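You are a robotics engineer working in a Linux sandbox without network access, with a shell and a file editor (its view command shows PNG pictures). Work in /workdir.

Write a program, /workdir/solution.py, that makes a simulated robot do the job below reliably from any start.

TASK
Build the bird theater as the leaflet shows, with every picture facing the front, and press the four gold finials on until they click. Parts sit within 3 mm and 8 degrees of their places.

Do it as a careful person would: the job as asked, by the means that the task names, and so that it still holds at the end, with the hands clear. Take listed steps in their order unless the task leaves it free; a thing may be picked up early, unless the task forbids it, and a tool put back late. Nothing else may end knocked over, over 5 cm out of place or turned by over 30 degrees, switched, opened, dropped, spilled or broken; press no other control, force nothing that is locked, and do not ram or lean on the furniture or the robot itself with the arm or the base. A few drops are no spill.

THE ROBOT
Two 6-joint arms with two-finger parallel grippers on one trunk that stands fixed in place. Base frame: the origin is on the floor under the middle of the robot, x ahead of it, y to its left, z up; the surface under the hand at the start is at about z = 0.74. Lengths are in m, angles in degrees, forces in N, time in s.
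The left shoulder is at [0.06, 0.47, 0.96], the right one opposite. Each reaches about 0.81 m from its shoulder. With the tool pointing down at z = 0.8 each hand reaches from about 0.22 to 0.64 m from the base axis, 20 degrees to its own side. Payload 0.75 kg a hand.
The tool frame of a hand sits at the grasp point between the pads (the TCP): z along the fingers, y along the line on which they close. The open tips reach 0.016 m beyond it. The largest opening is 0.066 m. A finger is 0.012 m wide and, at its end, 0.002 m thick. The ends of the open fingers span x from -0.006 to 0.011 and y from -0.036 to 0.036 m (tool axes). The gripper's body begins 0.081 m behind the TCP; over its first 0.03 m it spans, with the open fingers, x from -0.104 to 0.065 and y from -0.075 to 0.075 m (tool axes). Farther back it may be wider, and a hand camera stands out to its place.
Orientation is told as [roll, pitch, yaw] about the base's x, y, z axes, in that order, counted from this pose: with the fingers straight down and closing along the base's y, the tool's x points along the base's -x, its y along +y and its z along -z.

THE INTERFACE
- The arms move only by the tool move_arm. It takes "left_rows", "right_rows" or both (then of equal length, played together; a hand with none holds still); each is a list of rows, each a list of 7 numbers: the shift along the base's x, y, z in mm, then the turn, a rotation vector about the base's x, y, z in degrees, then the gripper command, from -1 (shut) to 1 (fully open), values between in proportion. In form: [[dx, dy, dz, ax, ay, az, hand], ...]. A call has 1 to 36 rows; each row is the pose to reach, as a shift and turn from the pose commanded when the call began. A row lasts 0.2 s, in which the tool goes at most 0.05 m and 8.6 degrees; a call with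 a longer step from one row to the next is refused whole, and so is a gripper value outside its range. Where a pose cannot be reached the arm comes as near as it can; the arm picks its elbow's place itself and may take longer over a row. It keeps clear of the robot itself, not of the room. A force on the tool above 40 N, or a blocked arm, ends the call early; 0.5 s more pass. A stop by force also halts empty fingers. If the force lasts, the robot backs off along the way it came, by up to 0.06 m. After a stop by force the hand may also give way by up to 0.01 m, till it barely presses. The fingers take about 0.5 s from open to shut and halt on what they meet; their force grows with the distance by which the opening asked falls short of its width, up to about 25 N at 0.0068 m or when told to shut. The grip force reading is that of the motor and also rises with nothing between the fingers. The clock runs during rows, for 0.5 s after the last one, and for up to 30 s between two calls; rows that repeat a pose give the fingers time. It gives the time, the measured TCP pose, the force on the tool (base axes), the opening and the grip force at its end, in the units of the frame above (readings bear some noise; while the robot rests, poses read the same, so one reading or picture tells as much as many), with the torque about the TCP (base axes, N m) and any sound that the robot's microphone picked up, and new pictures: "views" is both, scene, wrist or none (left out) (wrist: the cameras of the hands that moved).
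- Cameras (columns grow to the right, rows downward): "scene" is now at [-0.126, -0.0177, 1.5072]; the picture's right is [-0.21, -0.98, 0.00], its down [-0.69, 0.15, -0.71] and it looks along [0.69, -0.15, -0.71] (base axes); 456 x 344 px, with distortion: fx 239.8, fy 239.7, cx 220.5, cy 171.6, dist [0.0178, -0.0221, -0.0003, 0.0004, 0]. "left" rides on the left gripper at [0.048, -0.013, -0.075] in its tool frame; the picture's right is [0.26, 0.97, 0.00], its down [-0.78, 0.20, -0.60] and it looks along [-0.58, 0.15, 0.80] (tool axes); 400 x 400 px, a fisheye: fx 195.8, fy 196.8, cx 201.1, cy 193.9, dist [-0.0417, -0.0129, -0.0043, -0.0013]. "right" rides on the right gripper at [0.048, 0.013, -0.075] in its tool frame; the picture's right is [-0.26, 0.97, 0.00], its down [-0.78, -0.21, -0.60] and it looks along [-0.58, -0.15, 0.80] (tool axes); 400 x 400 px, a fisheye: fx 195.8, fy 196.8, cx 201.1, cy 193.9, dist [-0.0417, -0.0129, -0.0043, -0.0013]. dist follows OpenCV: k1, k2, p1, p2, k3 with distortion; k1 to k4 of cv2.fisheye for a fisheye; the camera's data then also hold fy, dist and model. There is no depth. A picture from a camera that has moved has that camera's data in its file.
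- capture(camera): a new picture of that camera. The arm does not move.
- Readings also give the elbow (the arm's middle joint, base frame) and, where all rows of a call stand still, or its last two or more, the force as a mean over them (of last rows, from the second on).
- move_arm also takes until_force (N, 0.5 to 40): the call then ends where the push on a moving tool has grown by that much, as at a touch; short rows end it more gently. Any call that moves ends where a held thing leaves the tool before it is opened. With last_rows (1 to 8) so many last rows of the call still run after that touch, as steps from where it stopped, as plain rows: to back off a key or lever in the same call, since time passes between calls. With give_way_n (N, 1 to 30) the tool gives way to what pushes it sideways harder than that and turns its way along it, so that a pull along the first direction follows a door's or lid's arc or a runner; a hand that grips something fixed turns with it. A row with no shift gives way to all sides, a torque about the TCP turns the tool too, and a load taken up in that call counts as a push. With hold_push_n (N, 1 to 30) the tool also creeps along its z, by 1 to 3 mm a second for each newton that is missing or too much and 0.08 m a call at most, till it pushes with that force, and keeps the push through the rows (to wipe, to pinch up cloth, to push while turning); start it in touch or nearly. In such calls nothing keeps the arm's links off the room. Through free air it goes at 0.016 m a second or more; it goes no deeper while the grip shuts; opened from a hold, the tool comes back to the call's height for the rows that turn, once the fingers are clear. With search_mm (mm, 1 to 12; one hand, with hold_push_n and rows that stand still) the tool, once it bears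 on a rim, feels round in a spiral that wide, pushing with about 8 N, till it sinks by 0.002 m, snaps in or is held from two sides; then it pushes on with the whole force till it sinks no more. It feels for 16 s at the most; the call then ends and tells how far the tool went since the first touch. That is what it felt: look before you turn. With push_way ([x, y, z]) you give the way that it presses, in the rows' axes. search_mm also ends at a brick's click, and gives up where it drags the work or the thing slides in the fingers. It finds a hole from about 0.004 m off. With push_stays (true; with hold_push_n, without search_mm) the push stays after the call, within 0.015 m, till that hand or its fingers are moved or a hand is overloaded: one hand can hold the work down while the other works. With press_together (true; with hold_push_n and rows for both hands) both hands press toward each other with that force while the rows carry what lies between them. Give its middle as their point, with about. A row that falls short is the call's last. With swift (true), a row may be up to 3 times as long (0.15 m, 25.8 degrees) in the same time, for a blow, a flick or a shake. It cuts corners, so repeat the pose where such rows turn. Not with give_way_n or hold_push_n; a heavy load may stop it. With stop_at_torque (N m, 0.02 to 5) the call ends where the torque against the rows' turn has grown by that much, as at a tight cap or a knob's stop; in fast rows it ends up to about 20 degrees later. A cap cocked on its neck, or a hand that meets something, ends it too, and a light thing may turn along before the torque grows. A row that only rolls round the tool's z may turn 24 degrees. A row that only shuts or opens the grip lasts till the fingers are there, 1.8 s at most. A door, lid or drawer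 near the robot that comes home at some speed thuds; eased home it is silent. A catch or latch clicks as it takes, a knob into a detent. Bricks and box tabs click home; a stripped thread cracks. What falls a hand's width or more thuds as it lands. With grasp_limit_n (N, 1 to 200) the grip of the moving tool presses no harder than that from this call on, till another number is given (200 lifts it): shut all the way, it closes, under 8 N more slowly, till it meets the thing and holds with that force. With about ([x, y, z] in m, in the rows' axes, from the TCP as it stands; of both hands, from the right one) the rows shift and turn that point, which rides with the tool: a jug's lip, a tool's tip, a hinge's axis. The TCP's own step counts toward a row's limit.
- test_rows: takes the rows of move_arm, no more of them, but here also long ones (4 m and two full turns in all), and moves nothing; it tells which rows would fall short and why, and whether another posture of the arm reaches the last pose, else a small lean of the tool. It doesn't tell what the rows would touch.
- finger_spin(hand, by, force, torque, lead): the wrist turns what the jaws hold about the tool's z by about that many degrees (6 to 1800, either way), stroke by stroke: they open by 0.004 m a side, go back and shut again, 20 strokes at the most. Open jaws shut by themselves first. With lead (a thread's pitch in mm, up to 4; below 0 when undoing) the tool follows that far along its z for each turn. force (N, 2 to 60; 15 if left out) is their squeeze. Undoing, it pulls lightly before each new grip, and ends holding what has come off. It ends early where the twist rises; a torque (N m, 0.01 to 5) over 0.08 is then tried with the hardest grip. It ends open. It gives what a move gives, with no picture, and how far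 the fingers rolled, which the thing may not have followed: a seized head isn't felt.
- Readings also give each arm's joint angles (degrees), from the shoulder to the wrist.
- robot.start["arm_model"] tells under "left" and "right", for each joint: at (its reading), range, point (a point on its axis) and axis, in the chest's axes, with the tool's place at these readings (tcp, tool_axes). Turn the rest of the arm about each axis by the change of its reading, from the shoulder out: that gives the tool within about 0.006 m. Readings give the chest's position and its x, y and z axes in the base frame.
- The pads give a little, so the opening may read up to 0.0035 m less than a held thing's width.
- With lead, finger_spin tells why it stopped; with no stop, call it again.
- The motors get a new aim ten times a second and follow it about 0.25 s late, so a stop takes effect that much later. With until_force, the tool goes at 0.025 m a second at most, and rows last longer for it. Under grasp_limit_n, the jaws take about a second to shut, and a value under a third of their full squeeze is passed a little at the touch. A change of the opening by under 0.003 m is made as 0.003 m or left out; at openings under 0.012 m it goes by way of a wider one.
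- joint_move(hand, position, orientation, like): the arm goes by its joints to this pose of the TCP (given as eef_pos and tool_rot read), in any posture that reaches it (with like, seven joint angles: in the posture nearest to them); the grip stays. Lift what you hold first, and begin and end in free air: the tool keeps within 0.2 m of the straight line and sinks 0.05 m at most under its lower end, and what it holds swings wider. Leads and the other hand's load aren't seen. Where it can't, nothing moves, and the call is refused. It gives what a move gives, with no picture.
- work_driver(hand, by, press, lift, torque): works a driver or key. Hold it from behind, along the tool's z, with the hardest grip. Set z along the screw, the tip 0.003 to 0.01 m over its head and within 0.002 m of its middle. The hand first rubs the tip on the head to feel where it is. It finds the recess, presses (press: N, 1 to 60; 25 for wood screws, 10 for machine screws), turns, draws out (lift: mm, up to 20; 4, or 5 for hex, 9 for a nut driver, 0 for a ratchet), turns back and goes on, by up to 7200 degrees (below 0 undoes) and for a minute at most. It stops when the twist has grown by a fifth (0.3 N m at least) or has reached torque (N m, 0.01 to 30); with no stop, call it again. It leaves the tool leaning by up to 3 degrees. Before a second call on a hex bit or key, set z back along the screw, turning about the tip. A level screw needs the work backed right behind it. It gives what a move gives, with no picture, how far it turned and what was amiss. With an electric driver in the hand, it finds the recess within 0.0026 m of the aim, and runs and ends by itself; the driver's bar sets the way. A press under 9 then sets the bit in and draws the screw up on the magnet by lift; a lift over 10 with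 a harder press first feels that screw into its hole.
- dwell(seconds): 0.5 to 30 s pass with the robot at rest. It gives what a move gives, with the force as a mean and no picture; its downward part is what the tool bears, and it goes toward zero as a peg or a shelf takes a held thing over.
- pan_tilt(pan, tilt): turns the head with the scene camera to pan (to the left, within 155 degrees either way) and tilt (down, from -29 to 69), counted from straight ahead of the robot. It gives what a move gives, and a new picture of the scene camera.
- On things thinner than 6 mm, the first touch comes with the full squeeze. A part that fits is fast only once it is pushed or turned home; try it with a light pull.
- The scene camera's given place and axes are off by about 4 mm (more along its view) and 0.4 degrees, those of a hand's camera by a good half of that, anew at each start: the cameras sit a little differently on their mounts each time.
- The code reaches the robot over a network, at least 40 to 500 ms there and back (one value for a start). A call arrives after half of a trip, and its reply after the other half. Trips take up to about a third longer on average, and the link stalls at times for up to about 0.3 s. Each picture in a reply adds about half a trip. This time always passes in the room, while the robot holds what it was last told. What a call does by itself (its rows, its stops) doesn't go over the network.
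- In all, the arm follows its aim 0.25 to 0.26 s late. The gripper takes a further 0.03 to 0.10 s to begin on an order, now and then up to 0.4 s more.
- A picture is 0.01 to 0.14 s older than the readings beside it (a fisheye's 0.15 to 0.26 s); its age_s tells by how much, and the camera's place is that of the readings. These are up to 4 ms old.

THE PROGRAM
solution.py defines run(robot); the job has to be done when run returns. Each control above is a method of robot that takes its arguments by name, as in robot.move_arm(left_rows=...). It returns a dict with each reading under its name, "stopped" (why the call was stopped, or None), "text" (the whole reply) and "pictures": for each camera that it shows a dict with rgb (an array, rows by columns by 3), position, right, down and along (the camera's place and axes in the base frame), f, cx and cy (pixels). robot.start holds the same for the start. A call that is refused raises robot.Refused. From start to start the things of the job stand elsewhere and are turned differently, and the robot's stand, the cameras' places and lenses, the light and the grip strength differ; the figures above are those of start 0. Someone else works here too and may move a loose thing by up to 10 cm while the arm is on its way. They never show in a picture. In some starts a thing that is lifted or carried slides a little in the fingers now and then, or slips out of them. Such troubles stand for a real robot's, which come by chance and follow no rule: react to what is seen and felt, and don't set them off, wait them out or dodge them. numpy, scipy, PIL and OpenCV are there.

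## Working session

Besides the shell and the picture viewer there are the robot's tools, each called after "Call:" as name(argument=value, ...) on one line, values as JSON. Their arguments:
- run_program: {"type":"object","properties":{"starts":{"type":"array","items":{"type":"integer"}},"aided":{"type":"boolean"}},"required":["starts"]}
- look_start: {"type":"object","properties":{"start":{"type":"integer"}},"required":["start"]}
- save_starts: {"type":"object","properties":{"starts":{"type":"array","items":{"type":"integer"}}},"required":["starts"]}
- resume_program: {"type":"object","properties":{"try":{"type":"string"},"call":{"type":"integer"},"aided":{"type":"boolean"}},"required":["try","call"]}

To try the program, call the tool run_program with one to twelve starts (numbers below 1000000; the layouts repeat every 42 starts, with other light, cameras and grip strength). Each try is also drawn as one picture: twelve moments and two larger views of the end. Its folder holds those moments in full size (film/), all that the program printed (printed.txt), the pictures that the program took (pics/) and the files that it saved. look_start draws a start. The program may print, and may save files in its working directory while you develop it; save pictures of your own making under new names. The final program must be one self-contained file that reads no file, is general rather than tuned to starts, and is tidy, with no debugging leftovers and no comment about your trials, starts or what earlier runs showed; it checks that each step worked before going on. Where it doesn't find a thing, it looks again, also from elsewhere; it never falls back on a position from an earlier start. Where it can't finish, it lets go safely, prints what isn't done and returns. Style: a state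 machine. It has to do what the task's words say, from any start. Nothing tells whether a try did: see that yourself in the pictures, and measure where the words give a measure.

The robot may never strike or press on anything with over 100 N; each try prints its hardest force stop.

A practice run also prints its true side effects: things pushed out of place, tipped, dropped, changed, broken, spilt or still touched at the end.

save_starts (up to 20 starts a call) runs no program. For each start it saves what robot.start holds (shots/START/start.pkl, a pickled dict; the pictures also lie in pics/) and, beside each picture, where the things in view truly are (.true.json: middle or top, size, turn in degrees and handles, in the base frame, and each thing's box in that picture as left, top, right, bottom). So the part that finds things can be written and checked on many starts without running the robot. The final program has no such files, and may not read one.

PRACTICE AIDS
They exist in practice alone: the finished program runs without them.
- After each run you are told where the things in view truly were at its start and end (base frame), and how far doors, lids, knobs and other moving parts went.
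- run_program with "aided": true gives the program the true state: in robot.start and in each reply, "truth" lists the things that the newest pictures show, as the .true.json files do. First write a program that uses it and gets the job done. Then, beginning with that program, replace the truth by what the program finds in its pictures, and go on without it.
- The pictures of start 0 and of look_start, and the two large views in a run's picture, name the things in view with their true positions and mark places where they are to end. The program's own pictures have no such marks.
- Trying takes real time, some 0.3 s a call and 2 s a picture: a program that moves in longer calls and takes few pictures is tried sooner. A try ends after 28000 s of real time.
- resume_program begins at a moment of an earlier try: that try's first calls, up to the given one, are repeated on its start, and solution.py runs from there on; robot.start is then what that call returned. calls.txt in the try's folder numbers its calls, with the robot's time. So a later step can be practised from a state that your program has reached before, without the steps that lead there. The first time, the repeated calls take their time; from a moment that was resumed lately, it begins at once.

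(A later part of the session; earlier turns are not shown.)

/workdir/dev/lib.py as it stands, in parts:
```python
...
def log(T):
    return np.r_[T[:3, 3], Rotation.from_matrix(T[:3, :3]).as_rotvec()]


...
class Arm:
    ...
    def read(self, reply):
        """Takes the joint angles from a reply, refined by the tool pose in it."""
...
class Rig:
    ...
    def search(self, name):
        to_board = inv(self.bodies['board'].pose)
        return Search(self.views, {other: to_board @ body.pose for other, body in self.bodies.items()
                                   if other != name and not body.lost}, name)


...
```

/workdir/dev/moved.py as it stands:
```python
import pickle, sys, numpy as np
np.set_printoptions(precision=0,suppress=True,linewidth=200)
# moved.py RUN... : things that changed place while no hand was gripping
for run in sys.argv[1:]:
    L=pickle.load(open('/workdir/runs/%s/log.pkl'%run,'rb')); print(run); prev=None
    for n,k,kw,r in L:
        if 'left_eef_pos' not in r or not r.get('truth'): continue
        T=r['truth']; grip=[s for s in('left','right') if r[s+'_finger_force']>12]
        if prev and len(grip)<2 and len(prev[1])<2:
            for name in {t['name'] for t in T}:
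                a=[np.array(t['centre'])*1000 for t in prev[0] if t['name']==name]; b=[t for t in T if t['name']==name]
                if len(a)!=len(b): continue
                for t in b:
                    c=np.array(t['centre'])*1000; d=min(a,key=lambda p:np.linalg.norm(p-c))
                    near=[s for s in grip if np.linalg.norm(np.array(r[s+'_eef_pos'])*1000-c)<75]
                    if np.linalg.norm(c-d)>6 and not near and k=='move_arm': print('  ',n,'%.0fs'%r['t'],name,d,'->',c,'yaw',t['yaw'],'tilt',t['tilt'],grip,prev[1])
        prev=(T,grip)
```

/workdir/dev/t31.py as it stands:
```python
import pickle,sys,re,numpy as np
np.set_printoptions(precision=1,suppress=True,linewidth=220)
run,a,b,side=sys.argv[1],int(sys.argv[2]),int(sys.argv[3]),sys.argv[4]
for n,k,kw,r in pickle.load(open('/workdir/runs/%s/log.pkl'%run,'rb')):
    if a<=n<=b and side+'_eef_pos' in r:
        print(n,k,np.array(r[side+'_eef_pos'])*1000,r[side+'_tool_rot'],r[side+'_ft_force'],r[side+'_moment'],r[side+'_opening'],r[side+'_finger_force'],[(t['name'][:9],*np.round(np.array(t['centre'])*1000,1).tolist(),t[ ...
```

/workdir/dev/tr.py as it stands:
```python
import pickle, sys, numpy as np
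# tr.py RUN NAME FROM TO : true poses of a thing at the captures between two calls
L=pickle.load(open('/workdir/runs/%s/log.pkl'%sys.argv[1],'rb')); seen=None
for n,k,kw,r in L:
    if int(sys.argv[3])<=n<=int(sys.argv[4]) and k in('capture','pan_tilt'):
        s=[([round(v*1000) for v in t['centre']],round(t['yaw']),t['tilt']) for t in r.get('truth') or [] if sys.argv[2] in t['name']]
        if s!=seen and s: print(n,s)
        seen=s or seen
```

View /workdir/w/a.png

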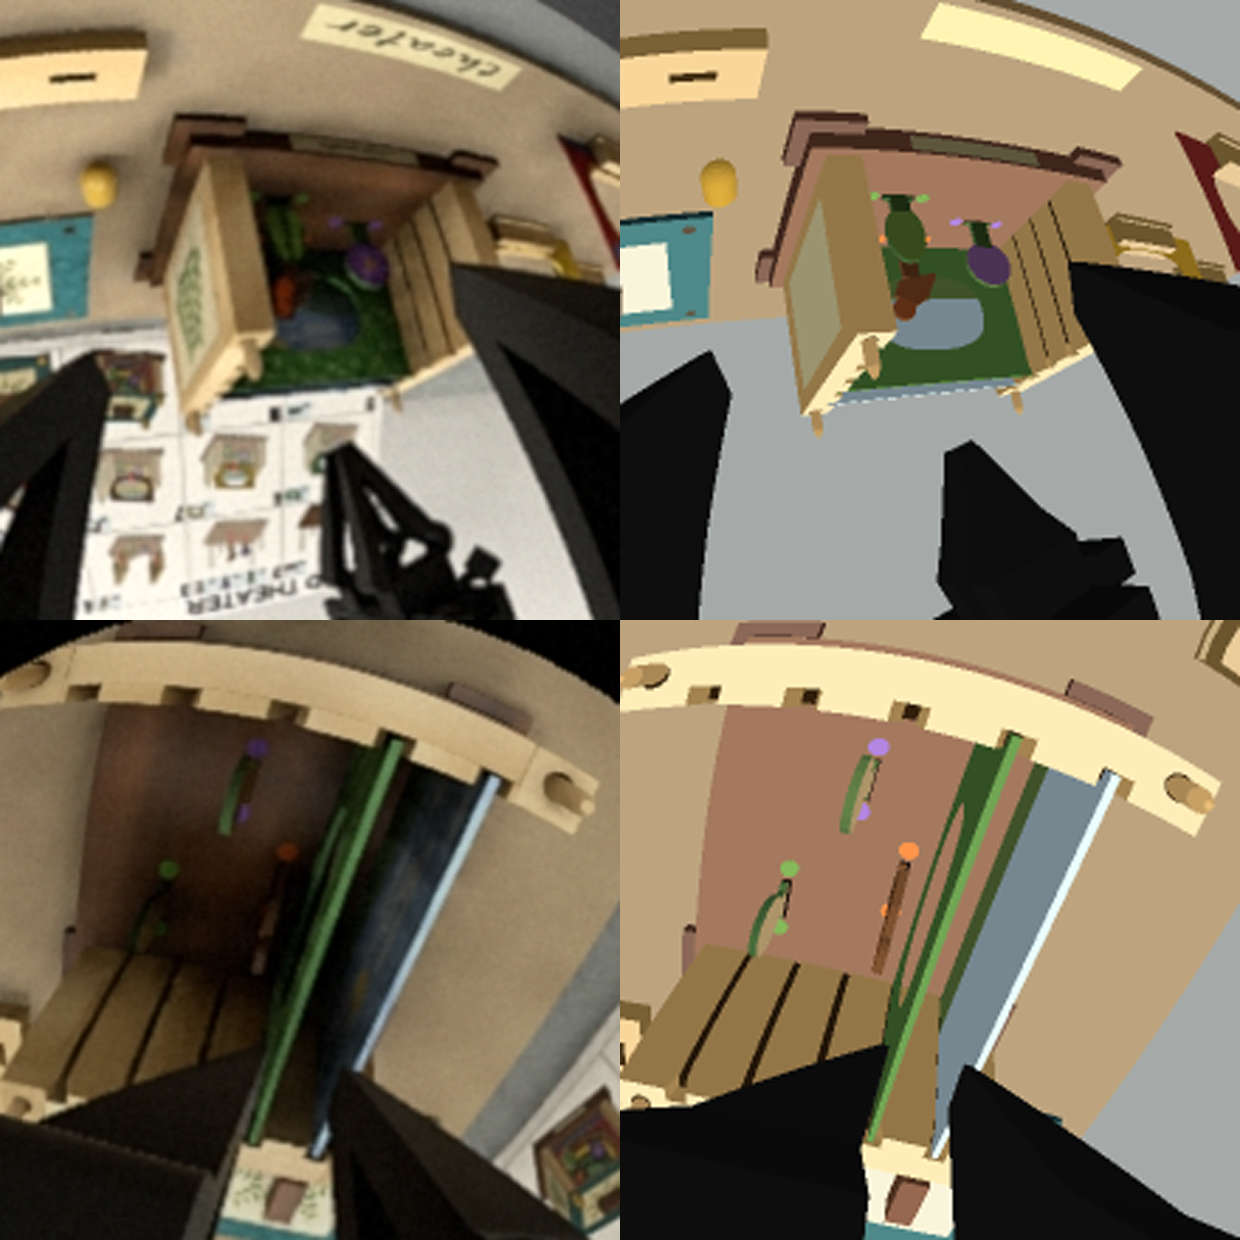

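```bash
cd /workdir/runs; python3 - <<'E'
import re,glob,collections
D=collections.defaultdict(list)
for f in sorted(glob.glob('024_*/out.txt')):
    h=None
    for l in open(f):
        m=re.search(r'guide \d+ to \S+ \[(.*?)\]',l)
        if m: h=float(m.group(1).split()[2])
        m=re.search(r'STATE seat took \S+ (.*) ',l)
        if m: D[m.group(1)[:6]].append(round(h,1))
for k,v in D.items(): print(k,v)
E
cd ../dev; python t31.py 024_start115 413 424 left | cut -c1-120;  python - <<'E'
import pickle
for n,k,kw,r in pickle.load(open('/workdir/runs/024_start115/log.pkl','rb')):
    if n in (414,417,419,422): print(n,list(kw),[len(v) for v in kw.values()],r['right_eef_pos'],r['right_tool_rot'],r['right_elbow'],r['right_joint angles'],r['left_elbow'],r['left_joint angles'])
E
grep -h "other arm\|itself" ../runs/02[34]*/out.txt | cut -c1-200 | sort | uniq | head -20
```

```text
flower [-0.1, -0.1, -0.4, -0.3, -0.1, -0.3, -0.1, 0.1, 0.0, -0.3, -0.3, -0.4]
fern [0.6, 0.1, 0.4, -0.0, -0.0, -0.1, 0.2, 0.5, 0.3, 0.1, 0.2, -0.0]
robin [-0.6, -0.6, -0.4, -1.0, -0.6, -0.8, -0.6, -0.2, -0.8, -1.0, -0.8, -1.0]
wall 2 [-0.2, -0.1, 0.4, -0.1, -0.1, -0.0, 0.0, -0.0, 0.2, -0.5, -0.3, 0.2]
wall 1 [0.3, 0.6, 0.4, 0.7, 0.7, 0.2, 0.6, 0.4, 0.2, 0.3, 0.8, 0.5]
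sky ca [0.2, 0.1, 0.1, 0.4, -0.1, 0.0, 0.1, -0.0, -0.0, -0.1, 0.0, -0.2]
green  [0.1, 0.5, -0.4, 0.1, 0.5, 0.2, 0.3, -0.2, 0.0, -0.5, 0.4, 0.3, 0.2, 0.2, -0.1, -0.2, -0.3, -0.3, 0.1, 0.2, -0.1, 0.0, -0.6, -0.3]
yellow [0.6, -0.6, 0.5, 0.6, 0.3, 1.0, 0.5, 0.7, 0.5, 0.3, 0.6]
brown  [0.9, 0.8, 1.2, 0.8, 0.0, 0.5, 0.7, 0.8, 1.1, 1.1, 0.9]
red ca [0.2, 0.8, -0.5, 0.5, 0.7, 0.5, 0.6]
roof [0.3, -0.3, -0.2, 0.2, -0.2, -0.2, -0.0]
finial [1.8, 2.1, 2.3, 1.5, 1.1, 1.5, 1.1, 1.1, 0.8, 0.6, 5.2, 1.1, 1.6, 1.1, 2.6, 1.9, 0.2, 1.2, 1.7, 0.2, 1.8, 1.7, 2.4, 0.6, 1.8, 2.6, 3.0, 1.1]
413 move_arm [248.2 -69.3 861.1] [-0.1, -52.8, -15.5] [-0.1, 0.6, 0.1] [-0.01, 0.03, -0.04] 0.0657 0.0 []
414 move_arm [248.2 -69.3 861.1] [-0.1, -52.8, -15.5] [-0.9, -0.1, -0.6] [0.02, -0.04, 0.0] 0.0657 0.0 []
417 move_arm [332.3  11.7 932.7] [10.7, -45.8, -15.2] [1.0, -8.8, -1.7] [-0.04, -0.09, -0.15] 0.066 0.4 []
418 move_arm [331.8  12.8 936.2] [10.7, -45.5, -15.3] [-2.0, -0.9, -7.8] [0.15, -0.21, -0.2] 0.0657 0.1 []
419 move_arm [331.3  13.1 943.2] [9.9, -45.7, -14.6] [-1.5, -1.7, -5.6] [0.06, -0.1, -0.16] 0.066 0.5 []
422 move_arm [354.8  84.8 977.8] [14.1, -37.7, -14.0] [8.0, 28.6, 5.6] [-1.39, 0.64, -0.04] 0.062 0.1 []
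423 move_arm [356.1  82.8 979.3] [14.1, -37.9, -13.9] [9.5, 32.8, -3.2] [-1.33, 0.5, -0.26] 0.0617 0.1 []
424 move_arm [357.   81.4 981.4] [14.0, -38.0, -13.7] [8.7, 35.0, -2.3] [-1.41, 0.46, -0.25] 0.0617 0.0 []
414 ['right_rows'] [10] [0.3568, -0.044, 0.9192] [-1.7, 0.0, 45.1] [0.1861, -0.285, 1.1679] [55.8, 35.9, 0.0, 63.5, -1.7, 80.9, 10.9] [0.0771, 0.2261, 1.143] [86.0, 42.0, 0.0, 80.6, -64.0, 56.5, 108.0]
417 ['left_rows'] [32] [0.3575, -0.0441, 0.9211] [-1.7, -0.1, 45.0] [0.1861, -0.285, 1.1679] [55.7, 35.9, 0.0, 63.2, -1.7, 81.2, 10.9] [0.1132, 0.277, 1.191] [74.5, 29.7, 0.0, 84.3, -52.0, 62.6, 87.7]
419 ['left_rows', 'right_rows'] [5, 5] [0.3639, -0.045, 0.926] [-1.7, -0.8, 44.7] [0.188, -0.2859, 1.168] [55.1, 35.9, 0.0, 62.3, -1.8, 81.4, 10.7] [0.112, 0.2821, 1.1959] [74.4, 28.4, 0.0, 84.2, -51.3, 63.0, 86.8]
422 ['left_rows'] [24] [0.3629, -0.0436, 0.9268] [-1.4, -0.9, 45.0] [0.188, -0.2861, 1.1691] [55.2, 35.8, 0.0, 62.3, -1.5, 81.3, 10.4] [0.1191, 0.3291, 1.2251] [67.4, 18.7, 0.0, 89.6, -42.3, 67.0, 73.7]
[417 961s]   REPLY None ['left hand out of reach, approached as far as the arm can: row 9 (row 9: the arm would meet the other arm; short by 0.006 m and 1.0 degrees)']
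[422 968s]   REPLY stopped in row 8 (left hand): the arm was blocked (hand on the other arm); the commanded pose is now the measured one ['stops so far: 1', 'stopped in row 8 (left hand): the arm was 
[422 968s] TROUBLE 2 stopped in row 8 (left hand): the arm was blocked (hand on the other arm); the commanded pose is now the measured one
[540 1250s]   REPLY None ['left hand out of reach, approached as far as the arm can: row 9 (row 9: the arm would meet the other arm; short by 0.022 m and 2.0 degrees)', 'stops so far: 2, the hardest a
[543 1254s]   REPLY None ['left hand out of reach, approached as far as the arm can: row 3 (row 3: the arm would meet the other arm; short by 0.009 m and 1.0 degrees)', 'stops so far: 2, the hardest a
[546 1258s]   REPLY stopped in row 6 (left hand): the force on the tool passed its limit at 44 N (the readings are from after the stop) (hand on the other arm); the commanded pose is now the measured 
[546 1258s] TROUBLE 9 stopped in row 6 (left hand): the force on the tool passed its limit at 44 N (the readings are from after the stop) (hand on the other arm); the commanded pose is now the measure
[549 1264s]   REPLY stopped in row 8 (left hand): the force on the tool passed its limit at 40 N (the readings are from after the stop) (hand on the other arm); the commanded pose is now the measured 
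[549 1264s] TROUBLE 10 stopped in row 8 (left hand): the force on the tool passed its limit at 40 N (the readings are from after the stop) (hand on the other arm); the commanded pose is now the measur
```

View /workdir/runs/024_start115/film.png

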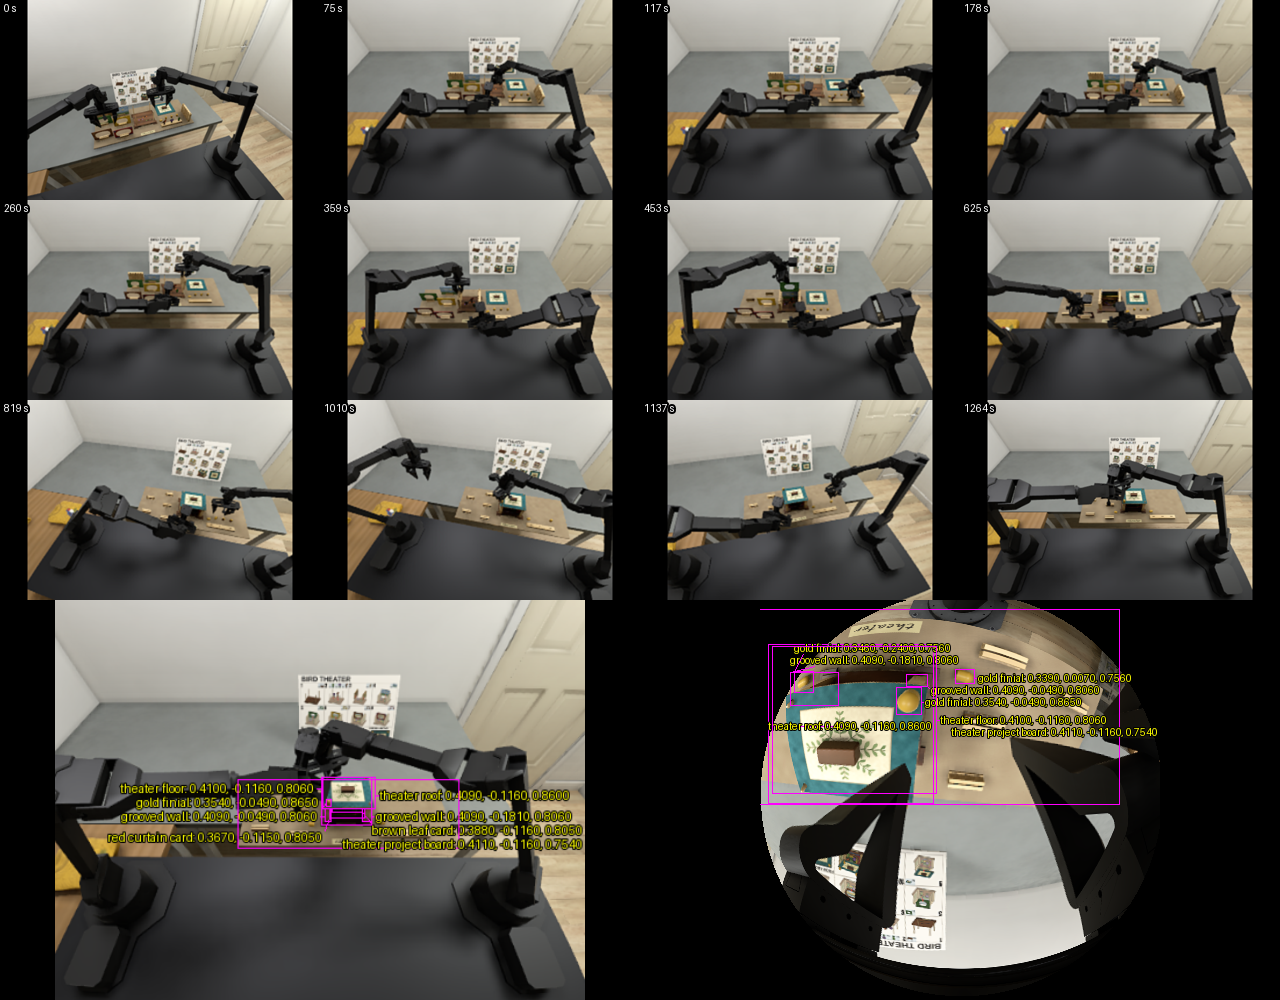

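```bash
cd /workdir/runs; grep -v " look \|SNAP\|FITS\|stops so far" 024_start115/out.txt | awk '/^\[451 /{g=1} g' | cut -c1-170 | head -60; cd ../dev; python tr.py 024_start115 finial 440 540 | cut -c1-220
```

```text
[451 1034s]   HOLD finial 2 [-15.4   0.6  -1.4   0.5  28.1   0.3] BADERR -1.9 2.6 -5.7
[455 1046s]   guide 8 to 8.5 [-6.94 -4.61 10.1   0.53 -0.79 -3.3 ] [0.4, -1.3, -0.4] 15.5
[456 1053s]   guide 31 to 8.5 [-7.02 -5.4   9.87  0.57 -0.65 -3.09] [6.9, 6.6, -1.7] 15.5
[457 1056s]   guide 5 to 4.0 [-7.04 -4.69  6.22  0.36 -0.65 -3.29] [0.5, 1.8, 2.8] 15.5
[457 1056s] STATE engage took 3.6 finial 2 
[458 1058s]   guide 4 to -2.0 [-8.42 -6.22  2.32  0.3  -0.3  -3.13] [0.0, 1.9, 3.9] 15.2
[463 1064s]   PRESS False calls 4 [[0.2, 3.1, 4.8]]
[463 1064s] STATE seat took 0.1 finial 2 
[465 1068s] STATE release took 0.0 finial 2 
[467 1068s] TROUBLE 5 the finial 2 is not in its place
[467 1068s] STATE check took 1.3 finial 2 
[469 1073s] STATE recover took 0.0 finial 2 
[469 1073s] STATE look_again took 0.0 finial 2 
[483 1097s] STATE survey took 2.0 finial 2 
[483 1097s]   REFIT -0.36 -0.29 -0.35
[483 1097s]   FIND finial 2 gain 489 presence 0.73 [-71.3  123.62   8.29] x [-0.  0. -1.] z [0.03 1.   0.  ] 3.8s
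[483 1097s] STATE take_stock took 6.4 finial 2 
[483 1097s] STATE choose took 0.0 finial 2 ('right', 2, 3, 23, -90, 156, 0)
[488 1122s]   FIND finial 2 gain 1167 presence 0.84 [-71.62 123.11   8.27] x [ 0. -0. -1.] z [ 0.08  1.   -0.  ] 1.9s
[488 1122s] STATE inspect took 2.9 finial 2 
[488 1122s] STATE choose took 5.3 finial 4 ('right', 3, 0, 23, 0, 180, 0)
[490 1137s]   CONFIRM finial 4 0.94 err -1.0 -0.5 -0.1
[492 1140s]   CONFIRM finial 4 0.84 err -0.9 -0.8 -0.1
[493 1142s] TROUBLE 6 stopped in row 6 (right hand): the force on the tool passed its limit at 64 N (the readings are from after the stop); the commanded pose is now the 
[493 1142s] STATE fetch took 0.8 finial 4 
[495 1147s] STATE recover took 0.0 finial 4 
[495 1147s] STATE look_again took 0.0 finial 4 
[509 1172s] STATE survey took 2.1 finial 4 
[509 1172s]   REFIT -0.35 -0.26 -0.30
[509 1172s]   FIND finial 4 gain 353 presence 0.61 [ -48.03 -268.76   10.89] x [ 0.81 -0.59  0.  ] z [-0.  0.  1.] 3.7s
[509 1172s] STATE take_stock took 6.4 finial 4 
[509 1172s] STATE choose took 0.0 finial 4 ('right', 3, 0, 23, 0, 180, 0)
[513 1190s]   FIND finial 4 gain 810 presence 0.76 [ -48.13 -268.44   10.89] x [0.84 0.54 0.  ] z [-0. -0.  1.] 1.6s
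[513 1190s] STATE inspect took 2.2 finial 4 
[513 1190s] STATE choose took 1.3 finial 4 ('right', 3, -1, 23, 23, 178, 0)
[515 1199s]   CONFIRM finial 4 0.95 err -0.5 -0.0 -0.1
[517 1202s]   CONFIRM finial 4 0.69 err -0.8 0.3 -0.1
[520 1208s] STATE fetch took 0.7 finial 4 
[523 1214s]   HOLD finial 4 [0.  0.1 3.2 0.1 0.4 0. ] err 0.6 0.0 -0.3
[523 1214s] STATE carry took 4.7 finial 4 
[526 1221s]   HOLD finial 4 [-0.2  0.3  3.6  0.5  0.7 -0. ] err 0.5 -0.4 -0.5
[529 1231s]   guide 6 to 8.5 [-0.16  0.4   8.55 -0.18 -0.14  0.11] [0.0, 0.0, -0.2] 14.200000000000001
[530 1234s]   guide 5 to 4.0 [-0.23  0.02  3.84  0.05 -0.16  0.11] [1.3, 1.1, 1.7] 13.899999999999999
[530 1234s] STATE engage took 4.2 finial 4 
[531 1236s]   guide 3 to -2.0 [ 0.93 -0.04  1.54  0.02 -0.4   0.11] [0.7, 1.9, 13.0] 13.899999999999999
[535 1241s]   PRESS False calls 3 [[4.3, 5.0, 16.3]]
[535 1241s] STATE seat took 0.0 finial 4 
[537 1245s] STATE release took 0.0 finial 4 
[539 1245s] STATE check took 1.5 finial 4 
[539 1245s]   PLACED finial 4 [0.3 0.  2.2 0.1 0.4 0. ] err 0.1 -0.1 -0.4
[539 1245s] STATE judge took 0.0 finial 4 
[540 1250s] TROUBLE 7 an arm fell short
[540 1250s] STATE press took 0.1 finial 4 
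[542 1252s] STATE recover took 0.0 finial 4 
[542 1252s] STATE look_again took 0.0 finial 4 
[543 1254s] TROUBLE 8 an arm fell short
[543 1254s] STATE survey took 0.1 finial 4 
[545 1257s] STATE recover took 0.0 finial 4 
[545 1257s] STATE look_again took 0.0 finial 4 
[546 1258s] TROUBLE 9 stopped in row 6 (left hand): the force on the tool passed its limit at 44 N (the readings are from after the stop) (hand on the other arm); the com
441 [([346, -240, 756], -157, 86), ([464, -48, 865], -147, 1), ([352, -46, 900], -93, 8), ([364, -385, 759], -90, 1)]
443 [([346, -240, 756], -157, 86), ([464, -48, 865], -147, 1), ([352, -45, 901], -93, 8), ([364, -385, 759], -90, 1)]
447 [([346, -240, 756], -157, 86), ([464, -48, 865], -147, 1), ([354, -47, 901], 165, 33), ([364, -385, 759], -90, 1)]
450 [([346, -240, 756], -157, 86), ([464, -48, 865], -147, 1), ([352, -43, 885], 164, 34), ([364, -385, 759], -90, 1)]
466 [([346, -240, 756], -157, 86), ([464, -48, 865], -147, 1), ([339, 7, 756], 5, 86), ([364, -385, 759], -90, 1)]
471 [([464, -48, 865], -147, 1), ([339, 7, 756], 5, 86), ([364, -385, 759], -90, 1)]
473 [([346, -240, 756], -157, 86), ([339, 7, 756], 5, 86), ([364, -385, 759], -90, 1)]
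476 [([346, -240, 756], -157, 86), ([464, -48, 865], -147, 1), ([339, 7, 756], 5, 86), ([364, -385, 759], -90, 1)]
483 [([346, -240, 756], -157, 86), ([339, 7, 756], 5, 86), ([364, -385, 759], -90, 1)]
497 [([346, -240, 756], -157, 86), ([339, 7, 756], 5, 86), ([363, -385, 759], -88, 1)]
499 [([346, -240, 756], -157, 86), ([464, -48, 865], -147, 1), ([339, 7, 756], 5, 86), ([363, -385, 759], -88, 1)]
503 [([346, -240, 756], -157, 86), ([339, 7, 756], 5, 86), ([363, -385, 759], -88, 1)]
505 [([346, -240, 756], -157, 86), ([464, -48, 865], -147, 1), ([339, 7, 756], 5, 86), ([363, -385, 759], -88, 1)]
522 [([346, -240, 756], -157, 86), ([464, -48, 865], -147, 1), ([339, 7, 756], 5, 86), ([356, -49, 901], -67, 1)]
525 [([346, -240, 756], -157, 86), ([464, -48, 865], -147, 1), ([339, 7, 756], 5, 86), ([354, -49, 881], -67, 1)]
526 [([346, -240, 756], -157, 86), ([464, -48, 865], -147, 1), ([339, 7, 756], 5, 86), ([353, -49, 881], -67, 1)]
538 [([346, -240, 756], -157, 86), ([464, -48, 865], -147, 1), ([339, 7, 756], 5, 86), ([354, -49, 865], -63, 1)]
539 [([346, -240, 756], -157, 86), ([339, 7, 756], 5, 86), ([354, -49, 865], -63, 1)]
```

```bash
cd /workdir/dev; export OMP_NUM_THREADS=1; python moved.py 024_start85 024_start89 024_start91 024_start94 024_start99 024_start103 024_start106 024_start115 024_start117 024_start118 024_start119 024_start122 2>&1 | python3 -c "
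import sys,collections
L=sys.stdin.read().split('\n'); run=None; G=collections.OrderedDict()
for l in L:
    if l.startswith('0'): run=l
    elif l.strip(): G.setdefault((run,l.split()[0]),[]).append(l)
for k,v in G.items():
    print(k[0],len(v),v[0][:150]) if len(v)<4 else print(k,len(v),'things')
"; grep -v " look \|SNAP\|FITS\|guide" ../runs/024_start119/out.txt | awk '/^\[38[0-9] /{g=1} g' | cut -c1-150 | head -22; python slides.py 024_start89 024_start91 024_start94 024_start99 024_start106 024_start117 024_start119 | head -30
```

```text
('024_start85', '309') 15 things
('024_start85', '310') 15 things
024_start85 1    607 1695s red curtain card [293. 201. 808.] -> [ 12. 339.   1.] yaw 24.0 tilt 90 [] ['left']
('024_start85', '617') 7 things
024_start91 1    417 1010s gold finial [ 359. -241.  758.] -> [ 378. -399.  761.] yaw -90.0 tilt 0 [] []
('024_start103', '303') 15 things
('024_start103', '304') 15 things
024_start103 1    624 1554s red curtain card [300. 200. 809.] -> [293. 191. 804.] yaw -87.0 tilt 20 [] ['left']
024_start103 1    625 1556s red curtain card [293. 191. 804.] -> [283. 205.   1.] yaw 162.0 tilt 90 [] []
('024_start103', '634') 5 things
024_start115 1    464 1066s gold finial [342. -23. 860.] -> [339.   7. 756.] yaw 5.0 tilt 86 [] ['right']
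024_start115 1    475 1088s gold finial [ 364. -385.  759.] -> [ 346. -240.  756.] yaw -157.0 tilt 86 [] []
('024_start118', '283') 15 things
('024_start118', '284') 15 things
024_start118 1    606 1590s red curtain card [295. 201. 808.] -> [289. 190. 805.] yaw -90.0 tilt 21 [] ['left']
024_start118 1    607 1593s red curtain card [289. 190. 805.] -> [280. 208.   1.] yaw 155.0 tilt 90 [] []
('024_start118', '616') 7 things
024_start119 1    388 879s theater roof [ 460. -180.  761.] -> [ 466. -244.  761.] yaw -92.0 tilt 0 [] []
('024_start122', '278') 15 things
('024_start122', '279') 15 things
024_start122 1    565 1564s red curtain card [309. 213. 813.] -> [304. 207. 812.] yaw -89.0 tilt 25 [] ['left']
024_start122 1    566 1566s red curtain card [304. 207. 812.] -> [152. 323.   1.] yaw -116.0 tilt 90 [] []
[381 854s] STATE seat took 0.1 red card 
[383 858s] STATE release took 0.0 red card 
[385 858s] STATE check took 3.7 red card 
[385 858s]   PLACED red card [ 0.  -0.1  0.  -0.2  1.2 -0.2] err -1.0 -0.2 0.0
[385 858s] STATE judge took 0.0 roof 
[385 858s] STATE choose took 0.1 roof ('right', 0, -1, 25, -119, 119, 16)
[389 879s]   CONFIRM roof -0.06 BADERR -5.2 63.1 -0.8
[389 879s] TROUBLE 1 the roof is not where it was
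[389 879s] STATE fetch took 0.6 roof 
[391 884s] STATE recover took 0.0 roof 
[391 884s] STATE look_again took 0.0 roof 
[405 909s] STATE survey took 2.0 roof 
[405 909s]   REFIT -0.18 -0.22 -0.12 -0.06
[405 909s]   FIND roof gain 18149 presence 0.77 [  71.78 -264.05   10.93] x [ 1.   -0.03 -0.  ] z [0. 0. 1.] 2.2s
[405 909s] STATE take_stock took 5.9 roof 
[405 909s] STATE choose took 0.1 roof ('right', 0, -1, 25, -119, 119, 16)
[407 921s]   CONFIRM roof 1.05 err 0.9 -0.3 -0.7
[409 924s]   CONFIRM roof 1.00 err 0.9 -0.4 -0.7
[412 931s] STATE fetch took 0.7 roof 
[415 936s]   HOLD roof [-0.5  0.  -0.1  0.  -0.1  0.1] err 0.1 -1.1 -0.7
[415 936s] STATE carry took 4.2 roof 
[418 943s]   HOLD roof [-0.5  0.  -0.1  0.  -0.1  0. ] err 0.3 -0.5 -1.2
024_start89
   36 121s right purple flower cutout jump [-2.2  2.7 -1.2] tilt 0 -> 0 dz tool 5 open 2.1 
   61 182s right fern cutout jump [-3.6  3.5 -1. ] tilt 1 -> 0 dz tool 5 open 2.1 
   106 299s right grooved wall jump [-2.5  8.7  0.1] tilt 0 -> 0 dz tool 112 open 15.3 
   134 371s right gold finial jump [-3.   2.7 -1.7] tilt 86 -> 86 dz tool 1 open 25.9 
   147 406s left grooved wall jump [ 1.8 -1.8 -2.1] tilt 0 -> 0 dz tool 109 open 15.3 
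   204 554s left green hedge card jump [ 2.1 -3.6 -0.3] tilt 0 -> 0 dz tool 92 open 0.8 
   256 686s left brown leaf card jump [ 1.7 -2.9 -0.6] tilt 0 -> 0 dz tool 92 open 0.8 
   313 835s right gold finial jump [ 2.7 -2.7  1.2] tilt 86 -> 86 dz tool -1 open 25.8 
   326 868s right theater roof jump [-2.6  5.4 -0.7] tilt 0 -> 0 dz tool 110 open 16.9 
   357 978s right gold finial jump [-5.4  8.5  2.3] tilt 0 -> 0 dz tool 109 open 15.4 
   396 1076s right gold finial jump [-1.4  6.9 -1.7] tilt 0 -> 0 dz tool 111 open 15.4 
   418 1137s right gold finial jump [-11.4   2.1 -11.7] tilt 86 -> 4 dz tool 103 open 15.3 
   455 1234s right gold finial jump [-2.6  2.  -8.2] tilt 86 -> 9 dz tool 168 open 15.3 
   456 1238s right gold finial jump [-0.7 -1.4 -3.4] tilt 9 -> 5 dz tool -58 open 15.3 
024_start91
   107 273s right grooved wall jump [ 2.9 -2.5 -0.2] tilt 1 -> 0 dz tool 110 open 15.1 
   150 375s left grooved wall jump [-0.1  4.6 -1.2] tilt 1 -> 1 dz tool 110 open 15.1 
   180 444s left sky card jump [-0.4  2.7 -1.2] tilt 0 -> 1 dz tool 92 open 0.7 
   205 504s left green hedge card jump [-0.9  3.5 -1.7] tilt 0 -> 0 dz tool 93 open 0.7 
   260 630s left brown leaf card jump [-0.3  3.6 -1.4] tilt 0 -> 0 dz tool 93 open 0.7 
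   337 808s right theater roof jump [-0.  -0.3  3.1] tilt 0 -> 2 dz tool 1 open 17.3 
   357 877s right gold finial jump [-0.4 -6.4 -3.9] tilt 0 -> 0 dz tool 115 open 15.5 
   382 939s right gold finial jump [ 2.2 -2.5  0.2] tilt 0 -> 0 dz tool 111 open 15.5 
   464 1124s right gold finial jump [ 1.1 -3.4  3.2] tilt 86 -> 86 dz tool 107 open 15.5 
   484 1189s right gold finial jump [8.5 3.4 8.7] tilt 86 -> 4 dz tool 97 open 15.1 
024_start94
   91 233s right grooved wall jump [-2.3  0.8 -1.4] tilt 1 -> 0 dz tool 108 open 15.1 
   132 328s left grooved wall jump [-0.9 -1.4  3. ] tilt 1 -> 1 dz tool 110 open 15.1 
   304 717s right theater roof jump [-1.3  1.1 -4.9] tilt 0 -> 0 dz tool 112 open 16.9 
```

```bash
cd /workdir/dev; export OMP_NUM_THREADS=1; python - <<'E'
import pickle,numpy as np
np.set_printoptions(precision=1,suppress=True,linewidth=200)
L=pickle.load(open('/workdir/runs/024_start115/log.pkl','rb'))
cmd={s:None for s in('left','right')}
for n,k,kw,r in L:
    if k!='move_arm': continue
    for s in cmd:
        p=np.array(r[s+'_eef_pos'])*1000
        if cmd[s] is None: cmd[s]=p+[0,0,0]
        elif s+'_rows' in kw: cmd[s]=cmd[s]+kw[s+'_rows'][-1][:3]
    if n in(390,392,397,413,414,417,418,419,422,423,424,427,428,429,431,433,434,439,452,453,454,489,491,493,494,495,514,516,518):
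        print(n,[k[0] for k in kw],'cmd-read L',cmd['left']-np.array(r['left_eef_pos'])*1000,'R',cmd['right']-np.array(r['right_eef_pos'])*1000,np.array(r['right_eef_pos'])*1000,r['right_opening'],r['right_ft_force'])
print([r['text'] for n,k,kw,r in L if n==493][0][-600:])
print(np.array([kw for n,k,kw,r in L if n==493][0]['right_rows']))
E
```

```text
397 ['r'] cmd-read L [-2.9 -5.9  9.5] R [6.  2.7 3.1] [ 366.5 -335.   799.5] 0.0152 [0.7, 1.1, -0.4]
413 ['r'] cmd-read L [-3.  -5.7  9.3] R [ 3.8  4.2 12.4] [357.  -44.5 874. ] 0.0264 [0.0, 1.0, -1.2]
414 ['r'] cmd-read L [-3.  -5.7  9.3] R [ 3.1  2.7 12.5] [356.8 -44.  919.2] 0.0264 [-3.5, -4.3, -1.5]
417 ['l'] cmd-read L [  8.5 423.9  85.3] R [ 2.4  2.8 10.6] [357.5 -44.1 921.1] 0.0261 [-0.7, -2.7, -1.1]
418 ['l', 'r'] cmd-read L [ 10.2 419.2  98.1] R [-1.2  3.5 10.4] [361.8 -44.8 923.3] 0.0356 [5.7, 4.4, 4.1]
419 ['l', 'r'] cmd-read L [ 10.2 420.1  94.6] R [ 0.9  3.  10. ] [363.9 -45.  926. ] 0.036 [2.6, 1.7, 1.7]
422 ['l'] cmd-read L [ -2.  774.6 129.8] R [1.9 1.6 9.2] [362.9 -43.6 926.8] 0.0363 [-5.4, -19.6, -4.8]
423 ['l', 'r'] cmd-read L [ -2.  774.1 142.6] R [ 1.8  4.4 11.5] [364.1 -45.3 928. ] 0.0462 [-6.7, -23.4, -0.2]
424 ['l', 'r'] cmd-read L [ -1.6 773.6 142.1] R [ 1.9  3.9 10.5] [365.2 -46.5 930.2] 0.0462 [-11.6, -30.9, -2.7]
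427 ['l'] cmd-read L [ 36.2 810.6 135.2] R [ 7.9 -6.2  7.1] [359.2 -36.4 933.6] 0.0462 [-2.0, -4.0, -0.8]
428 ['r'] cmd-read L [ 36.2 810.6 135.3] R [ 6.5 -9.  -0.1] [ 340.8 -418.1 1018.7] 0.0304 [2.0, 0.4, 0.5]
429 ['r', 'l'] cmd-read L [ 34.5 809.6 145.1] R [ 8.7 -8.2  9.9] [349.5 -34.7 930.6] 0.0304 [-2.5, -5.1, -2.1]
431 ['r'] cmd-read L [ 34.6 809.5 145. ] R [ 8.  -7.2 11.9] [350.9 -35.4 894.6] 0.0304 [1.7, 3.5, 0.0]
433 ['r'] cmd-read L [ 34.8 809.4 144.9] R [ 7.6 -5.4  7.8] [351.7 -37.4 877.4] 0.0304 [-0.8, -0.2, -0.8]
434 ['r'] cmd-read L [ 34.9 809.3 144.8] R [ 9.3 -3.7  9.5] [350.3 -39.8 875.5] 0.0304 [1.2, 0.2, -0.8]
439 ['l'] cmd-read L [ 35.5 810.8 134.3] R [ 8.1 -6.6 11.1] [351.4 -33.6 907.1] 0.0155 [3.0, 3.9, 0.0]
452 ['r'] cmd-read L [ 35.5 810.6 133.8] R [ 8.  -6.4 10.2] [361.  -51.7 889.4] 0.0155 [-1.0, -0.5, -1.1]
453 ['r'] cmd-read L [ 35.5 810.6 133.8] R [ 8.8 -6.5 10.7] [360.4 -52.1 888.7] 0.0155 [-0.1, -0.1, -1.3]
454 ['r'] cmd-read L [ 35.5 810.6 133.8] R [ 9.  -6.7  9.5] [360.6 -52.1 890.2] 0.0155 [-1.1, -0.4, -1.3]
489 ['r', 'l'] cmd-read L [ 34.9 807.5 144.1] R [11.6 -8.  -0.3] [ 361.  -375.5  827.6] 0.03 [-0.9, -0.1, -1.0]
491 ['r'] cmd-read L [ 34.9 807.6 143.9] R [10.5 -8.2  0. ] [ 363.5 -374.4  792.9] 0.03 [-3.7, -2.3, -0.9]
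493 ['r'] cmd-read L [ 34.7 808.  143.1] R [  9.  -13.2 -15.2] [ 366.1 -370.   786.7] 0.0297 [-1.9, -0.2, 3.0]
494 ['l', 'r'] cmd-read L [ 34.3 807.1 144.1] R [ 12.1 -13.1 -10.5] [ 367.7 -369.9  787.9] 0.0399 [1.6, 0.4, -2.6]
495 ['l', 'r'] cmd-read L [ 35.3 809.7 145.5] R [  7.7 -14.5 -12.9] [ 372.  -369.8  910.7] 0.0399 [-0.6, 0.8, -1.0]
514 ['r', 'l'] cmd-read L [ 36.5 806.3 148.6] R [  9.3 -14.6 -13.9] [ 367.6 -380.6  827.2] 0.0297 [1.7, 1.6, 0.8]
516 ['r'] cmd-read L [ 36.5 806.2 148.6] R [  9.7 -12.8 -14.6] [ 367.6 -384.4  792.5] 0.0297 [0.3, 0.2, -1.2]
518 ['r'] cmd-read L [ 36.4 806.1 148.5] R [ 10.3 -12.9 -12.4] [ 367.  -382.5  768.3] 0.0297 [2.1, 0.6, -0.9]
0]
right_moment: [-0.05, -0.17, 0.01]
right_opening: 0.0297
right_finger_force: 0.0
right_joint angles: [17.5, 16.2, 0.0, 128.6, 1.7, 32.9, -1.6]
right_elbow: [0.1951, -0.428, 1.231]
right joints allow a turn about the tool's z of: [170.0, -170.0]
chest position: [-0.0001, -0.0, 0.9597]
chest axes: [[1.0, 0.0001, 0.0001], [-0.0001, 1.0, -0.0001], [-0.0001, 0.0001, 1.0]]
head pan, tilt: [-11.9, 51.9]
stops so far: 2, the hardest at 64 N
stopped in row 6 (right hand): the force on the tool passed its limit at 64 N (the readings are from after the stop); the commanded pose is now the measured one
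[[ -3.7   7.5  -2.8   1.2   0.4  -2.8  -0.1]
 [ -2.9   6.   -6.7   1.    0.4  -2.3  -0.1]
 [ -1.3   2.9 -14.4   0.5   0.4  -1.2  -0.1]
 [  0.2  -0.1 -22.1   0.    0.4  -0.2  -0.1]
 [  1.   -1.7 -25.9  -0.2   0.4   0.3  -0.1]
 [  1.   -1.7 -25.9  -0.2   0.4   0.3  -0.1]
 [  1.   -1.7 -25.9  -0.2   0.4   0.3  -0.1]
 [  1.1  -0.6 -21.4  -0.   -0.1   0.2  -0.1]]
```

```bash
cd /workdir/runs; grep " look " 024_start122/out.txt | awk '/^\[27[0-9] /{g=1} g' | head -8 | cut -c1-260; python3 - <<'E'
import re,glob,numpy as np
for f in sorted(glob.glob('024_*/out.txt')):
    v=[]
    for l in open(f):
        if ' look ' in l and 'head' not in l:
            p=re.findall(r'([a-z0-9]+):(\d+)/([\d.]+)',l); 
            c=np.array([(float(b),float(c)) for a,b,c in p if a in('board','floor','1','2','roof')] or [(1,0)])
            v.append((int(l[1:].split()[0]),c[:,0].sum(),c[:,0]@c[:,1]/c[:,0].sum()))
    v=np.array(v); k=np.argsort(v[:,2])
    good=v[v[:,0]<{'85':309,'18':283,'22':278,'03':303}.get(f.split('/')[0][-2:],1e9)]; bad=v[len(good):]
    print(f[:12],'good',np.percentile(good[:,2],[0,2,10,50]).round(2),'count',np.percentile(good[:,1],[0,10,50]).round(),'bad',np.percentile(bad[:,2],[0,50,90,100]).round(2) if len(bad) else '')
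E
grep -h "HOLD" 024_*/out.txt | python3 -c "
import sys,re
for l in sys.stdin:
    v=[float(x) for x in re.search(r'HOLD .*?\[(.*?)\]',l).group(1).split()]
    if (abs(v[2])>3 or abs(v[0])>3 or abs(v[4])>6) and 'red' not in l: print(l.strip()[:110])
" | head -40
```

```text
[270 669s]   look right jump 0.0mm 0.01deg 0.2s board:847/0.66 floor:117/0.63 yellow:27/0.66 brown:49/0.19 red:113/0.74 flower:10/0.24 roof:132/0.81 wall 1:33/0.65 wall 2:38/0.60 f1:12/0.67 f2:19/0.62 f3:17/0.72 f4:23/0.70
[271 669s]   look left jump 0.5mm 0.04deg 0.3s board:227/0.59 floor:109/0.60 green:85/0.44 yellow:178/0.37 brown:171/0.35 sky:108/0.68 robin:14/0.13 flower:21/0.20 fern:20/0.20 roof:35/0.81 wall 1:206/0.76 wall 2:60/0.51
[273 677s]   look left jump 0.1mm 0.02deg 0.2s board:494/0.64 floor:93/0.75 red:127/0.56 wall 1:27/0.42 wall 2:47/0.67
[275 680s]   look left jump 0.2mm 0.04deg 0.2s board:496/0.62 floor:74/0.75 red:220/0.71 wall 2:48/0.74
[280 692s]   look right jump 0.1mm 0.01deg 0.2s board:888/0.06 floor:124/0.06 green:12/0.25 yellow:35/0.32 brown:34/0.02 red:183/0.04 robin:17/0.02 fern:18/0.03 roof:135/0.05 wall 1:26/0.07 wall 2:55/0.16 f1:12/0.00 f2:18/0.01 f3:17/0.07 f4:22/0.02
[281 692s]   look left jump 0.1mm 0.03deg 0.3s board:276/0.03 floor:84/0.02 green:65/0.04 yellow:113/0.01 brown:30/0.30 red:180/0.31 sky:86/0.01 robin:9/0.02 roof:16/0.00 wall 1:113/0.04 wall 2:103/0.01
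[282 692s]   look right jump 0.0mm 0.00deg 0.2s board:888/0.06 floor:124/0.06 green:12/0.23 yellow:35/0.32 brown:34/0.02 red:158/0.52 robin:17/0.03 fern:18/0.00 roof:132/0.05 wall 1:30/0.06 wall 2:55/0.17 f1:12/0.00 f2:18/0.01 f3:17/0.07 f4:22/0.02
[283 692s]   look left jump 0.1mm 0.02deg 0.2s board:272/0.03 floor:85/0.03 green:60/0.03 yellow:114/0.00 brown:26/0.27 red:183/0.38 sky:87/0.01 fern:10/0.00 roof:17/0.00 wall 1:106/0.04 wall 2:107/0.03
024_start103 good [0.5  0.54 0.58 0.64] count [407. 534. 785.] bad [0.03 0.06 0.11 0.11]
024_start106 good [0.51 0.54 0.62 0.71] count [418. 584. 762.] bad 
024_start115 good [0.46 0.49 0.53 0.62] count [219. 464. 720.] bad 
024_start117 good [0.44 0.5  0.53 0.63] count [128. 498. 754.] bad 
024_start118 good [0.53 0.54 0.58 0.64] count [435. 524. 776.] bad [0.04 0.06 0.07 0.17]
024_start119 good [0.32 0.53 0.59 0.69] count [211. 488. 733.] bad 
024_start122 good [0.52 0.54 0.58 0.66] count [415. 521. 769.] bad [0.03 0.06 0.07 0.07]
024_start85/ good [0.49 0.53 0.56 0.64] count [412. 502. 716.] bad [0.04 0.07 0.07 0.09]
024_start89/ good [0.44 0.48 0.55 0.64] count [295. 502. 728.] bad 
024_start91/ good [0.45 0.49 0.54 0.62] count [176. 443. 697.] bad 
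024_start94/ good [0.39 0.47 0.54 0.64] count [242. 496. 714.] bad 
024_start99/ good [0.46 0.49 0.53 0.64] count [206. 484. 700.] bad 
[244 627s]   HOLD green card [ 1.5 -0.1 -3.5  0.  -1.1 -0.1] err 0.8 -0.7 -0.7
[273 703s]   HOLD green card [ 0.2  0.1 -4.4  0.5 -0.9 -0.3] err 1.0 0.1 -0.6
[276 710s]   HOLD green card [ 0.2  0.2 -4.3  0.5 -0.8 -0.3] err 0.7 0.1 -0.2
[299 759s]   HOLD green card [ 1.   0.  -3.1  0.3 -0.3 -0.1] err 0.4 -0.5 -0.4
[302 766s]   HOLD green card [ 0.9  0.  -3.1  0.3 -0.3 -0.1] err 0.9 -0.8 -0.4
[328 822s]   HOLD green card [-1.1  0.  -3.3  0.3 -0.6 -0.1] err 1.1 -0.2 -0.3
[331 829s]   HOLD green card [-1.2  0.  -3.3  0.3 -0.6 -0.2] err 0.3 0.1 -0.9
[361 901s]   HOLD green card [-1.8  0.  -3.1  0.3 -0.4 -0.2] err 0.5 -0.6 -0.1
[386 955s]   HOLD green card [-1.1 -0.  -4.4  0.3 -0.9 -0.1] err 0.7 0.1 -0.6
[389 962s]   HOLD green card [-1.1 -0.  -4.3  0.4 -0.8 -0.1] err 0.6 -0.7 -1.3
[411 1011s]   HOLD green card [ 0.6 -0.1 -4.   0.2 -1.1  0.1] err 0.9 0.2 -0.7
[414 1018s]   HOLD green card [ 0.8 -0.1 -3.9  0.2 -0.8  0. ] err 0.4 0.0 -0.4
[442 1084s]   HOLD green card [-0.3 -0.  -3.5  0.4 -0.9 -0.1] err 0.6 -0.6 -1.6
[445 1090s]   HOLD green card [-0.2  0.  -3.7  0.4 -1.  -0.2] err 0.8 -0.0 -0.4
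[444 1013s]   HOLD finial 2 [-14.1   0.4   0.    0.3  27.8   0.3] BADERR -0.7 -1.4 -4.9
[448 1028s]   HOLD finial 2 [-15.2   0.4  -0.7   0.4  28.    0.3] BADERR -2.2 2.2 -4.1
[451 1034s]   HOLD finial 2 [-15.4   0.6  -1.4   0.5  28.1   0.3] BADERR -1.9 2.6 -5.7
[523 1214s]   HOLD finial 4 [0.  0.1 3.2 0.1 0.4 0. ] err 0.6 0.0 -0.3
[526 1221s]   HOLD finial 4 [-0.2  0.3  3.6  0.5  0.7 -0. ] err 0.5 -0.4 -0.5
[177 417s]   HOLD green card [-2.7 -0.1 -5.5  0.3 -0.2  0. ] err 0.9 0.2 -0.4
[180 423s]   HOLD green card [-2.7 -0.1 -5.5  0.3  0.  -0. ] err 1.4 -0.0 -0.8
[206 481s]   HOLD green card [-0.4 -0.1 -3.3  0.3 -0.8  0.1] err 0.4 0.8 -0.7
[209 487s]   HOLD green card [-0.3 -0.1 -3.7  0.2 -0.7  0. ] err 0.5 -0.2 -0.6
[261 597s]   HOLD green card [-1.1 -0.1 -4.4  0.4 -0.8  0. ] err 1.5 0.4 -0.4
[264 603s]   HOLD green card [-1.2 -0.1 -4.5  0.3 -0.8  0. ] err 1.1 0.9 -0.3
[287 649s]   HOLD green card [-0.9 -0.1 -4.1  0.4 -0.6 -0. ] err 1.0 -0.3 0.0
[290 655s]   HOLD green card [-0.9 -0.2 -4.1  0.3 -0.6  0.1] err 1.5 0.4 -0.4
[173 437s]   HOLD sky card [-2.6 -0.2 -5.3 -0.  -1.3 -0.1] err 0.7 -0.3 -0.5
[176 443s]   HOLD sky card [-2.7 -0.3 -5.8 -0.1 -1.5 -0.1] err 1.3 -0.3 -0.9
[306 717s]   HOLD roof [-0.1 -0.  -4.8 -0.   0.1 -0.2] err -0.6 -0.6 -0.7
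[309 724s]   HOLD roof [-0.1  0.  -5.   0.   0.  -0.2] err -0.1 -0.0 -1.1
```

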